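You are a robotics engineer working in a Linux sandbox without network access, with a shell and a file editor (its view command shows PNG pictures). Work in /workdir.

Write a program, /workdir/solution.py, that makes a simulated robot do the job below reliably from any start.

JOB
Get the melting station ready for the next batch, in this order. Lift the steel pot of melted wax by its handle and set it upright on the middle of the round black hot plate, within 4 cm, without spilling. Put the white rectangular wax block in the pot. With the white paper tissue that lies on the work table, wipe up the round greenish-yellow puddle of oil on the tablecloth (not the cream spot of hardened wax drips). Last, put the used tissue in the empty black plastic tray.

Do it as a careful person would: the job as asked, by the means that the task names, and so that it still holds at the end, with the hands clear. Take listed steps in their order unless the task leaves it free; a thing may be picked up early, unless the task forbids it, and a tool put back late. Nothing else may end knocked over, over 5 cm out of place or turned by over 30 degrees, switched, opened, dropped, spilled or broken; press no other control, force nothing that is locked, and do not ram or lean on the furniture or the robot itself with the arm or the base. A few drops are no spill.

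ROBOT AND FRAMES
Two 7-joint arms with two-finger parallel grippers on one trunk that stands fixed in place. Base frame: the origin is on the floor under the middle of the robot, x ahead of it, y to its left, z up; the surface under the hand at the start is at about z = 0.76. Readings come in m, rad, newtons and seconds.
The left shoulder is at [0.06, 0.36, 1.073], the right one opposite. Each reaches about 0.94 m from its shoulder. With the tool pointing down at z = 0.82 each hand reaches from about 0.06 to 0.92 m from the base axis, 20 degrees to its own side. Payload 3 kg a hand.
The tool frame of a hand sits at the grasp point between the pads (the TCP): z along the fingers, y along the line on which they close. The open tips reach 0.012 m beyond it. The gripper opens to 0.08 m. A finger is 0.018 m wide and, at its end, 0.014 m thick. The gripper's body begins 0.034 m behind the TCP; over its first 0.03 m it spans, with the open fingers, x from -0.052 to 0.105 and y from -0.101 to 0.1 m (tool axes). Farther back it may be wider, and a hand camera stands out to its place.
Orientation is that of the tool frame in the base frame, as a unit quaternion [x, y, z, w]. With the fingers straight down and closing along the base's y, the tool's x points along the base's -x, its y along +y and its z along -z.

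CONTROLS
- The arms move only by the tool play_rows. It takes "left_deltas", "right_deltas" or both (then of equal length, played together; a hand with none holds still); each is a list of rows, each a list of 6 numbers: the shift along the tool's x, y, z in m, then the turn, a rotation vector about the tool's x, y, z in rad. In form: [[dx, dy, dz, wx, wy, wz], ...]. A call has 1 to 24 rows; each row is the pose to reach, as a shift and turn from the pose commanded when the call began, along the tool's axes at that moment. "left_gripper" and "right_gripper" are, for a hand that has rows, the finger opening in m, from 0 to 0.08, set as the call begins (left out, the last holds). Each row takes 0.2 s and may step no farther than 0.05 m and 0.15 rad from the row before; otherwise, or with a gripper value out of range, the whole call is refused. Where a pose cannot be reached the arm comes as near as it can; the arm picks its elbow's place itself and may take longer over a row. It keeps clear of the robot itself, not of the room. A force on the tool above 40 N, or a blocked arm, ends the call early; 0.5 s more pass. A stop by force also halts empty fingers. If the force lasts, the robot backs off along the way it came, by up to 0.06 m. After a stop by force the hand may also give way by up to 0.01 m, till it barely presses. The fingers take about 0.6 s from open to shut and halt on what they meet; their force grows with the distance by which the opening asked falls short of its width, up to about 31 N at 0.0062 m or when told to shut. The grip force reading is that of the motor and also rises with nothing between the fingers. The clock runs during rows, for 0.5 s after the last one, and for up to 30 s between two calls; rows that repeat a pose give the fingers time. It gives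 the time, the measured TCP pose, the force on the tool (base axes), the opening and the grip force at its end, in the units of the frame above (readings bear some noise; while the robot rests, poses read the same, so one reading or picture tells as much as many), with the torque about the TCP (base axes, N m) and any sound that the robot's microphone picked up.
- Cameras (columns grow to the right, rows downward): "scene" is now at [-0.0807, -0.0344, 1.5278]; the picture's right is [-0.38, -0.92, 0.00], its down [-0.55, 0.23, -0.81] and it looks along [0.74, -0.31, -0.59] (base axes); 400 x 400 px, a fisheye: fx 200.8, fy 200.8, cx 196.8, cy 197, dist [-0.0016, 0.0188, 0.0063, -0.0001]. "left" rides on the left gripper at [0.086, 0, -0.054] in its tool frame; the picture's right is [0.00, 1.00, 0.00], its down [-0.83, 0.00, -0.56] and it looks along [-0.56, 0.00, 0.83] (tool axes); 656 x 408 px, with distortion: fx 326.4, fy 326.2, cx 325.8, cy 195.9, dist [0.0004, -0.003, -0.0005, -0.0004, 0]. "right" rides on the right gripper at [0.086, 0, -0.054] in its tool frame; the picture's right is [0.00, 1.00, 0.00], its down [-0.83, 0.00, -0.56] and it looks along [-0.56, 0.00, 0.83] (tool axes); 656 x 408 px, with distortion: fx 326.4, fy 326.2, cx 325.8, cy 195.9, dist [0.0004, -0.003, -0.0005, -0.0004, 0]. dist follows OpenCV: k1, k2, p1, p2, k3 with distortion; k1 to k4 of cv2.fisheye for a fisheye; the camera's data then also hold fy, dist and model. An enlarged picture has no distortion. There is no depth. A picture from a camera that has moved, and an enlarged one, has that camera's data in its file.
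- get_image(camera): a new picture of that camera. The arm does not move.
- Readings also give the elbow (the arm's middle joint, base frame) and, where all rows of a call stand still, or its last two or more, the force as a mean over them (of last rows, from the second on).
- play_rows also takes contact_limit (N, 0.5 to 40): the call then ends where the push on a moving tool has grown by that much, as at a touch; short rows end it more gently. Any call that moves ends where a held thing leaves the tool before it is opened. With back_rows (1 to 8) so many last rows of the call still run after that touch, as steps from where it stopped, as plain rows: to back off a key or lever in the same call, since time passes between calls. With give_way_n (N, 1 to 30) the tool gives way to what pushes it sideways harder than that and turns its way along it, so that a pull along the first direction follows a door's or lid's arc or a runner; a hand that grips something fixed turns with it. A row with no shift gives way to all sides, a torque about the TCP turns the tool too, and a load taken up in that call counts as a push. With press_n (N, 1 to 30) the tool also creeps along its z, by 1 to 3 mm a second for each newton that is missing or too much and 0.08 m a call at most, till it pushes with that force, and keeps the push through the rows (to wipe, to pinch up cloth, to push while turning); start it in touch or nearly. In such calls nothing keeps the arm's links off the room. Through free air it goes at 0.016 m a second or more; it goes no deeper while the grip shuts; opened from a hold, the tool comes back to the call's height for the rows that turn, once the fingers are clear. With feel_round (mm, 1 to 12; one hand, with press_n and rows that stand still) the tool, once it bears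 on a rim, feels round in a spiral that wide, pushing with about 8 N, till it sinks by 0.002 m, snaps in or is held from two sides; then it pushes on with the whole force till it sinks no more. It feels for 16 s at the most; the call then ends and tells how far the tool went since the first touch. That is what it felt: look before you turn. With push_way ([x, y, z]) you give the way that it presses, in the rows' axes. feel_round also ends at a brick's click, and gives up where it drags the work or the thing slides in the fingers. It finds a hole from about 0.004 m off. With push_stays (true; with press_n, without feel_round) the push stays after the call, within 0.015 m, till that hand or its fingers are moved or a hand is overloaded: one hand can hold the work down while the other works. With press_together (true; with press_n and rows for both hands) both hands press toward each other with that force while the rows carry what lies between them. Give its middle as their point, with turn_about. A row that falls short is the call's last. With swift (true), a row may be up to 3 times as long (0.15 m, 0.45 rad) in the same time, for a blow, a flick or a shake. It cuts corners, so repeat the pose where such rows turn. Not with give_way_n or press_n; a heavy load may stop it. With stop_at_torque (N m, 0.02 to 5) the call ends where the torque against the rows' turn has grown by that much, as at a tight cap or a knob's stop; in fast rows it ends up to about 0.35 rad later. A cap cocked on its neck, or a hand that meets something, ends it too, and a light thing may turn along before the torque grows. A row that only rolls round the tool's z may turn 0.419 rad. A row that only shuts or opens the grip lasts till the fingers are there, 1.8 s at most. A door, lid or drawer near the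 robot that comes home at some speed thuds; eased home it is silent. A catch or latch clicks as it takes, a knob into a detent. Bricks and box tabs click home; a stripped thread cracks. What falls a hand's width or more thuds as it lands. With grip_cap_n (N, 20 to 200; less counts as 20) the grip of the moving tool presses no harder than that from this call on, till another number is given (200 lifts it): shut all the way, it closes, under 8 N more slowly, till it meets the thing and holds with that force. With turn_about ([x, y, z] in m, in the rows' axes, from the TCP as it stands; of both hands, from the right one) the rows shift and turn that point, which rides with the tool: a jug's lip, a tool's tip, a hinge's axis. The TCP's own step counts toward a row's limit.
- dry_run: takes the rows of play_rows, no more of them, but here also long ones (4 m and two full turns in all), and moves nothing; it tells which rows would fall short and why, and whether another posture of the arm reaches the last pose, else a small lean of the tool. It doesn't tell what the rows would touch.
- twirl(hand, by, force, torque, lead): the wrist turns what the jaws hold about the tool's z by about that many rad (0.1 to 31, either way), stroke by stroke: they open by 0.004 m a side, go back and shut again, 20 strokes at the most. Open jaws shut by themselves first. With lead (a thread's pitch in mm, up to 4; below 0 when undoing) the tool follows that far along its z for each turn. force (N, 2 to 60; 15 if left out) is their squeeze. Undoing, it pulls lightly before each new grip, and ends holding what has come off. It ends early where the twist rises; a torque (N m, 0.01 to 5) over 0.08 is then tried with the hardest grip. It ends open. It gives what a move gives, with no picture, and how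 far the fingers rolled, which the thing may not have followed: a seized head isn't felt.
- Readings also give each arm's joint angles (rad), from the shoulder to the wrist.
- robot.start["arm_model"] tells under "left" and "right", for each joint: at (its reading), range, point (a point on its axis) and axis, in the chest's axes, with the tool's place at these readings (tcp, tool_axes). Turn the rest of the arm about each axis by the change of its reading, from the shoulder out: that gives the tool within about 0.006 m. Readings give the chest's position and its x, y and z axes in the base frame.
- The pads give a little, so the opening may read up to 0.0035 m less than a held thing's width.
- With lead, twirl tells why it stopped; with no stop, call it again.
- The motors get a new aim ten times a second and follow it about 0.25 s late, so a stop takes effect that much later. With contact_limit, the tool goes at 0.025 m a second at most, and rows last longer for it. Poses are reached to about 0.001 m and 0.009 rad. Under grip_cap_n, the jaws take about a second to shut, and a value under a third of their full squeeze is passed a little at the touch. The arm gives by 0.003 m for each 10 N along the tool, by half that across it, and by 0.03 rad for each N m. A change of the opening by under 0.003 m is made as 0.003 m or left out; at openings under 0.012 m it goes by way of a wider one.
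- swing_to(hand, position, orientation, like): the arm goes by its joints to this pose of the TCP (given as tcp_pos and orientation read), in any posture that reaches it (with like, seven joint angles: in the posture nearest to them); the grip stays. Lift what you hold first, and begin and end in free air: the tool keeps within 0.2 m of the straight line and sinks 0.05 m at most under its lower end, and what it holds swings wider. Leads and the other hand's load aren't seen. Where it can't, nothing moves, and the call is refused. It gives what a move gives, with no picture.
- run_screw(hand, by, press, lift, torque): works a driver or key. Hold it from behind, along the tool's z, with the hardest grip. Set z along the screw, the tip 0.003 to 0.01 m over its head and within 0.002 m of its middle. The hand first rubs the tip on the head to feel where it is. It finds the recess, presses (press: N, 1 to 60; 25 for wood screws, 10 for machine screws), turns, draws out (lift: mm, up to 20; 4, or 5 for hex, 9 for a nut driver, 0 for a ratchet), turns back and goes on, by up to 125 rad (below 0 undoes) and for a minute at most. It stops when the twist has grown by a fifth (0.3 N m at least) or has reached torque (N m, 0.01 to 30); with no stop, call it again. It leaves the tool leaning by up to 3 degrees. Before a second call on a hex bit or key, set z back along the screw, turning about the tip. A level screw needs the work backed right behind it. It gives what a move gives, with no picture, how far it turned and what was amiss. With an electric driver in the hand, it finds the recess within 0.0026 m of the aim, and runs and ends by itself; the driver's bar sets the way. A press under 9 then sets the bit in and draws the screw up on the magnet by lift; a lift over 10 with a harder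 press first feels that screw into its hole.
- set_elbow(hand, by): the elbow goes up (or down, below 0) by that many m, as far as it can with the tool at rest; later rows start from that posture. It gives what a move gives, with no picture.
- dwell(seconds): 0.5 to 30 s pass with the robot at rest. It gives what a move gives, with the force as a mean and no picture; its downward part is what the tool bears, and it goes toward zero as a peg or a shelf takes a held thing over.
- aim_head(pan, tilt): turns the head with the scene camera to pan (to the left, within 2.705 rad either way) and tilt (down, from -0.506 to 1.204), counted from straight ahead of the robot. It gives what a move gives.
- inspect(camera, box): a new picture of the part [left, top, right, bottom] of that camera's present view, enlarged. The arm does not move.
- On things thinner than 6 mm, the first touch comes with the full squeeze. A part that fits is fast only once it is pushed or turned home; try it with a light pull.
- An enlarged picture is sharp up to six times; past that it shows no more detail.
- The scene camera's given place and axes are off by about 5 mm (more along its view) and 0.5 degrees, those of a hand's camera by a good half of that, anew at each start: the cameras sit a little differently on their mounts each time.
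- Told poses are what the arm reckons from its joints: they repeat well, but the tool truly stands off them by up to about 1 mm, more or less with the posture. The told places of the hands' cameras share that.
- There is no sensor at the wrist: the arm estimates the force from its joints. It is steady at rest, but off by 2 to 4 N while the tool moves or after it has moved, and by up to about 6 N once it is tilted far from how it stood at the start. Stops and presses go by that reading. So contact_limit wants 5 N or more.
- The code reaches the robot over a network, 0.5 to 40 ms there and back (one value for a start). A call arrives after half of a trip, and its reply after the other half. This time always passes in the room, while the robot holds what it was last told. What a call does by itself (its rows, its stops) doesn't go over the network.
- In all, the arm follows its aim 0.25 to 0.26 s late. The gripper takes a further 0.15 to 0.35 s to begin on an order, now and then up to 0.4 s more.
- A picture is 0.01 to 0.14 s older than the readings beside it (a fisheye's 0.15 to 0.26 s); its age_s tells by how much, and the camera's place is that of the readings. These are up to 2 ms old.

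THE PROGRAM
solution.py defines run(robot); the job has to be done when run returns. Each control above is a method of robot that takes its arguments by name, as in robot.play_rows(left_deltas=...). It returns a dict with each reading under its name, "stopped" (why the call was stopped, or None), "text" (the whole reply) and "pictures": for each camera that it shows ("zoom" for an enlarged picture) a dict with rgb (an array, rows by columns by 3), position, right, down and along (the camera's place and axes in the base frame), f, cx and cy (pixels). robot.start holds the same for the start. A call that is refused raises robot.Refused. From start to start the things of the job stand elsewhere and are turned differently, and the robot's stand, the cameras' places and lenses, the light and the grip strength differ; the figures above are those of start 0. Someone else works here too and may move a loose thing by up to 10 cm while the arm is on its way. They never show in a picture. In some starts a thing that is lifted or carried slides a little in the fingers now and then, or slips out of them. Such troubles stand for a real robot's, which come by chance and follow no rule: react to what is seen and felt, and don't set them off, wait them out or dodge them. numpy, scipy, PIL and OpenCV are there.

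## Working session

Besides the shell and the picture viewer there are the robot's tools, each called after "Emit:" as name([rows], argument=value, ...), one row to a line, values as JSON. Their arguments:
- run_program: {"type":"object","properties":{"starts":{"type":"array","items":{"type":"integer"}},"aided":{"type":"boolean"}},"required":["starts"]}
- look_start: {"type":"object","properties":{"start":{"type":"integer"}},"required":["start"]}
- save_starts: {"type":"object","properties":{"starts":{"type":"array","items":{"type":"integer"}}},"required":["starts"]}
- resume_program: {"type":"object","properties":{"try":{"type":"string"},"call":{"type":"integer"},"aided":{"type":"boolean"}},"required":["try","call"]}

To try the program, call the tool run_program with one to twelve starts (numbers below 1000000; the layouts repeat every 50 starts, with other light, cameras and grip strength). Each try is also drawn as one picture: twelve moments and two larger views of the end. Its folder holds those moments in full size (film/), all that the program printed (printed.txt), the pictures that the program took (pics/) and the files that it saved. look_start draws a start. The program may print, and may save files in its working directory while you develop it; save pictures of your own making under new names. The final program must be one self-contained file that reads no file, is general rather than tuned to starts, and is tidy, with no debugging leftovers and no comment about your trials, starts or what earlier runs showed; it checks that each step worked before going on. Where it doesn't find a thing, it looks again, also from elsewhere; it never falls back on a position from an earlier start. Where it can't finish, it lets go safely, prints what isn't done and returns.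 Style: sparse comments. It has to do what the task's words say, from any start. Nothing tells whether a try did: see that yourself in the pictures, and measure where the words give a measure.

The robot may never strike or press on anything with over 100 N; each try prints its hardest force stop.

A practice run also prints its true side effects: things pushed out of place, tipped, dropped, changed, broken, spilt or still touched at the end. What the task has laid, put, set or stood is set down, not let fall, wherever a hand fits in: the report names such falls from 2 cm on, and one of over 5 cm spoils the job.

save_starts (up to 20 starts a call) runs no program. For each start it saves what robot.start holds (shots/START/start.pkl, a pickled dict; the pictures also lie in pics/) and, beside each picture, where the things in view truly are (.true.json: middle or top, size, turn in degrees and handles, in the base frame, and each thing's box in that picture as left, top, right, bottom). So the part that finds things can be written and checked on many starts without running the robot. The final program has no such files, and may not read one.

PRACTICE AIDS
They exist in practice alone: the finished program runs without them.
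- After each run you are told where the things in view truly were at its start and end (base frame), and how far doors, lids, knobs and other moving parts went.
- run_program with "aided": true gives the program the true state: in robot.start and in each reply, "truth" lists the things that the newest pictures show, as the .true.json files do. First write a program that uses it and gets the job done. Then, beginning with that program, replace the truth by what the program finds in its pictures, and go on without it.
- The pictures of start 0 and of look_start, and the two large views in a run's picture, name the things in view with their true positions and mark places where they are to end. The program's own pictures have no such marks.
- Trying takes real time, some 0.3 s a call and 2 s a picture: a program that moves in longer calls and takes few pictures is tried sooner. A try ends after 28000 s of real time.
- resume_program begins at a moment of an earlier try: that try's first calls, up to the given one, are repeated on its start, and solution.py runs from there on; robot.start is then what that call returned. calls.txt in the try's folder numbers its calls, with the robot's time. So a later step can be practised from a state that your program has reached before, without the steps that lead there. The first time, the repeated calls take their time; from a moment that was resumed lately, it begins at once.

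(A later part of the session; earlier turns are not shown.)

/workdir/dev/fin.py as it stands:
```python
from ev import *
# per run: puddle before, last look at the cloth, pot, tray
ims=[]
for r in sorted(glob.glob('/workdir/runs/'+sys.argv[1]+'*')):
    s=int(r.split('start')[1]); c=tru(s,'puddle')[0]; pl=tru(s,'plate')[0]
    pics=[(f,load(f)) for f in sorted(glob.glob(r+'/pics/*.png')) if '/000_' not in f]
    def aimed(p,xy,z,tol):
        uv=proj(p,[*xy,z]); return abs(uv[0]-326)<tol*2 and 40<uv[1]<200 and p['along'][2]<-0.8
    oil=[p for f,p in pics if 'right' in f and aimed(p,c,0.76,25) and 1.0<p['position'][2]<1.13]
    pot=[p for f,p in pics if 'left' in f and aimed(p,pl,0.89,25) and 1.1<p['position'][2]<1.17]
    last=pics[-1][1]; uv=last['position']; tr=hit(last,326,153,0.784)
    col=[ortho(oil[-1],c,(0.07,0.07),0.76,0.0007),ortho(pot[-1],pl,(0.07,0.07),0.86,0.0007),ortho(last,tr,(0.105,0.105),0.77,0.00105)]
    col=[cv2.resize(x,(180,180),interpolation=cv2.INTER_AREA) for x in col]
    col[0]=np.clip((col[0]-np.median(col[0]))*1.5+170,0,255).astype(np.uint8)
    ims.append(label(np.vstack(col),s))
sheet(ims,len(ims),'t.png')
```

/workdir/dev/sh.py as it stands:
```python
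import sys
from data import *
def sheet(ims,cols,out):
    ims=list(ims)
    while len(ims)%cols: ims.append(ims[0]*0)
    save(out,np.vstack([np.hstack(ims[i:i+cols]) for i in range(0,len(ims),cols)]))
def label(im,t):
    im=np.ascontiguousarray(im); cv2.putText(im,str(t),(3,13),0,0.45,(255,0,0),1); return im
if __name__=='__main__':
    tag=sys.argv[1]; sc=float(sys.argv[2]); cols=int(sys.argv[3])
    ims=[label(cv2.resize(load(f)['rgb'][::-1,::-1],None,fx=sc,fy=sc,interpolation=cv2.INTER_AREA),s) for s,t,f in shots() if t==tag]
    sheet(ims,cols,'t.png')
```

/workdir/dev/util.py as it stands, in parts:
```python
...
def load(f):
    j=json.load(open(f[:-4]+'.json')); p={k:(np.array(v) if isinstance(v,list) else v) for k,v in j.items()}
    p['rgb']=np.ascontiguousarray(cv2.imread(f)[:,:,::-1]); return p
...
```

Emit:
save_starts(starts=[40,41,42,43,44,45,46,47,48,49])

```text
shots/40: start.pkl, pics/000_scene.true.json, pics/000_right.true.json, pics/000_left.true.json
shots/41: start.pkl, pics/000_scene.true.json, pics/000_right.true.json, pics/000_left.true.json
shots/42: start.pkl, pics/000_scene.true.json, pics/000_right.true.json, pics/000_left.true.json
shots/43: start.pkl, pics/000_scene.true.json, pics/000_right.true.json, pics/000_left.true.json
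shots/44: start.pkl, pics/000_scene.true.json, pics/000_right.true.json, pics/000_left.true.json
shots/45: start.pkl, pics/000_scene.true.json, pics/000_right.true.json, pics/000_left.true.json
shots/46: start.pkl, pics/000_scene.true.json, pics/000_right.true.json, pics/000_left.true.json
shots/47: start.pkl, pics/000_scene.true.json, pics/000_right.true.json, pics/000_left.true.json
shots/48: start.pkl, pics/000_scene.true.json, pics/000_right.true.json, pics/000_left.true.json
shots/49: start.pkl, pics/000_scene.true.json, pics/000_right.true.json, pics/000_left.true.json
```

```bash
cd /workdir/dev; cat ../runs/0{39,40}_*/printed.txt | head; python fin.py 040 && cp t.png t1.png; python fin.py 039 && python - <<'E'
import cv2,numpy as np
a,b=cv2.imread('t1.png'),cv2.imread('t.png'); s=np.hstack([a,b]); cv2.imwrite('t.png',np.vstack([s[:,:1080],s[:,1080:]]))
ends={40:(.782,.202,-80,.83,.21),41:(.834,.253,-78,.88,.26),42:(.689,.305,-78,.73,.31),43:(.782,.2,-77,.83,.21),44:(.835,.199,-79,.88,.21),45:(.785,.202,-79,.83,.21),46:(.732,.198,-77,.78,.21),47:(.784,.254,-79,.83,.26),48:(.784,.148,-77,.83,.16),49:(.784,.254,-79,.83,.26),233:(.784,.252,-79,.83,.26),132:(.881,.294,-76,.93,.31)}
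for s,(x,y,a,px,py) in ends.items():
    a=np.radians(a+90); print(s,round(np.hypot(x+.05*np.cos(a)-px,y+.05*np.sin(a)-py)*1000,1),'mm',end='; ')
E
echo; for r in ../runs/0{39,40}_*; do echo $r $(wc -l < $r/calls.txt) $(grep -ciE 'left the tool|slip' $r/calls.txt); done; cmp ../solution.py ../runs/040_start49/solution.py && echo "solution is the one that was run"
```

```text
40 1.4 mm; 41 4.5 mm; 42 9.6 mm; 43 1.4 mm; 44 4.3 mm; 45 4.4 mm; 46 1.0 mm; 47 4.7 mm; 48 2.8 mm; 49 4.7 mm; 233 3.4 mm; 132 3.9 mm; 
../runs/039_start132 110 0
../runs/039_start233 110 0
../runs/040_start40 109 0
../runs/040_start41 112 0
../runs/040_start42 112 0
../runs/040_start43 107 0
../runs/040_start44 105 0
../runs/040_start45 118 0
../runs/040_start46 106 0
../runs/040_start47 106 0
../runs/040_start48 113 0
../runs/040_start49 110 0
solution is the one that was run
```

View /workdir/dev/t.png

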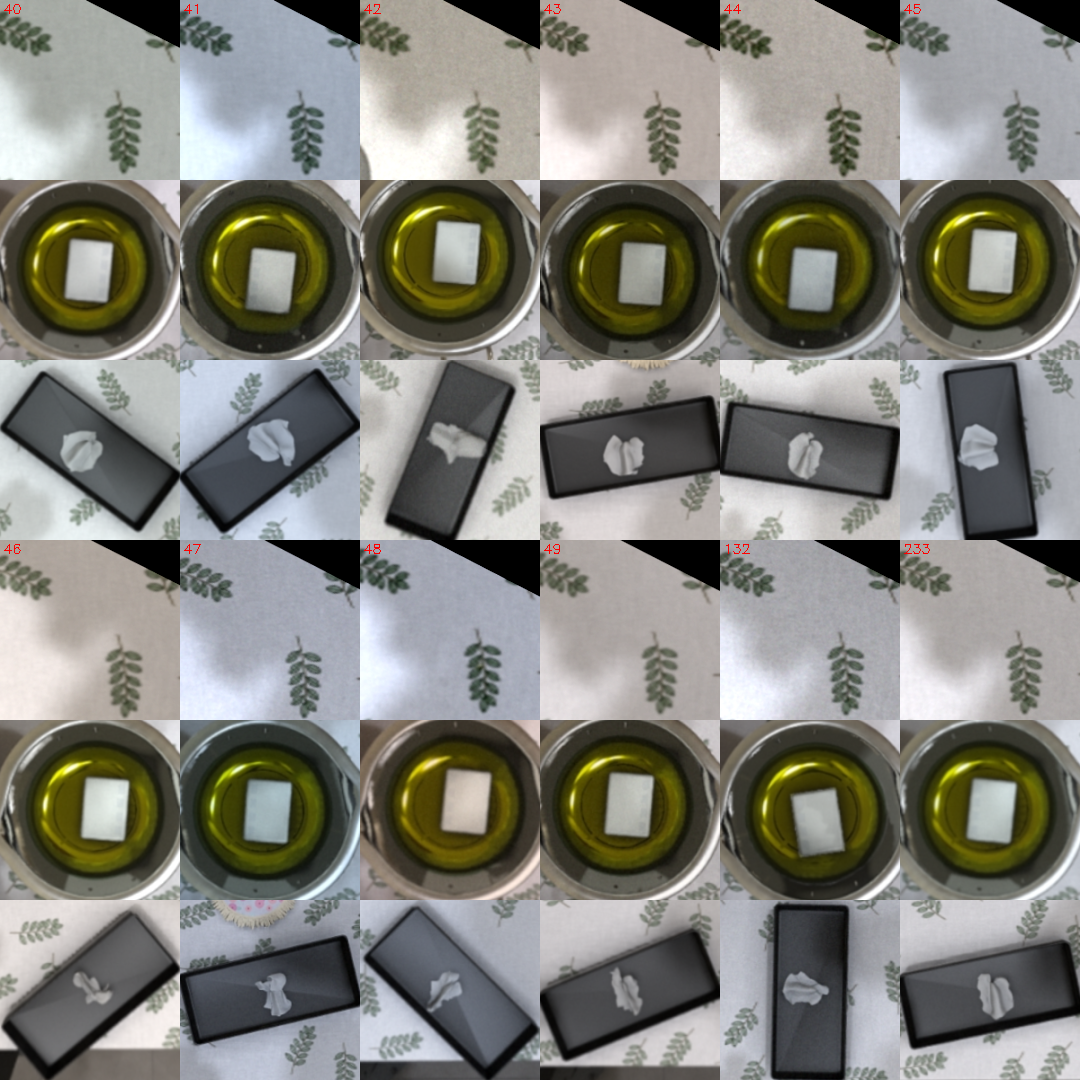

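```bash
cd /workdir/dev; python - <<'E'
from ev import *
for r in sorted(glob.glob('/workdir/runs/039*')+glob.glob('/workdir/runs/040*'))+['/workdir/runs/038_start133','/workdir/runs/038_start84']:
    seq=''
    for f in sorted(glob.glob(r+'/pics/*.json')):
        if '/000_' in f: continue
        j=json.load(open(f)); z=j['position'][2]; c='w' if z>1.19 else 'c' if z>1.02 else 'h'
        seq+=c.upper() if 'right' in f else c
    print(os.path.basename(r).ljust(13),seq)
E
grep -nE "open\(|pickle|truth|DEBUG" ../solution.py; wc -l ../solution.py
```

```text
039_start132  wcwchChcCcwwchccWCWCWWWCHCCHHC
039_start233  wcwchhCcCcwchhcWCWCWCHCCHHC
040_start40   wcwchChcCcwwchhcWCWCWCHCCHHC
040_start41   wcwchChcCcwwchccWCWCWCHCCCHHC
040_start42   wcwchChcCcwwchhcWWWCWCWCHCCHHC
040_start43   wcwchChcCcwwchhcWCWCWCHCCHHC
040_start44   wcwchChcCcwwchccWCWCWCHCCHHC
040_start45   wcwchChcCcwwchhcWCWWCWCHCCCHHC
040_start46   wcwchChcCcwchhcWCWCWCHCCHHC
040_start47   wcwchChcCcwwchhcWCWCWCHCCHHC
040_start48   wcwchChcCcwwchhcWCWWCWCHCCHHC
040_start49   wcwchChcCcwwchhcWCWCWCHCCHHC
038_start133  wcwchchCcCcwwchcchcchhcWCWCWCHCCHHC
038_start84   wcwchChcchChcCcwwchhcWCWCWCHCCHHCHC
985 ../solution.py
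```

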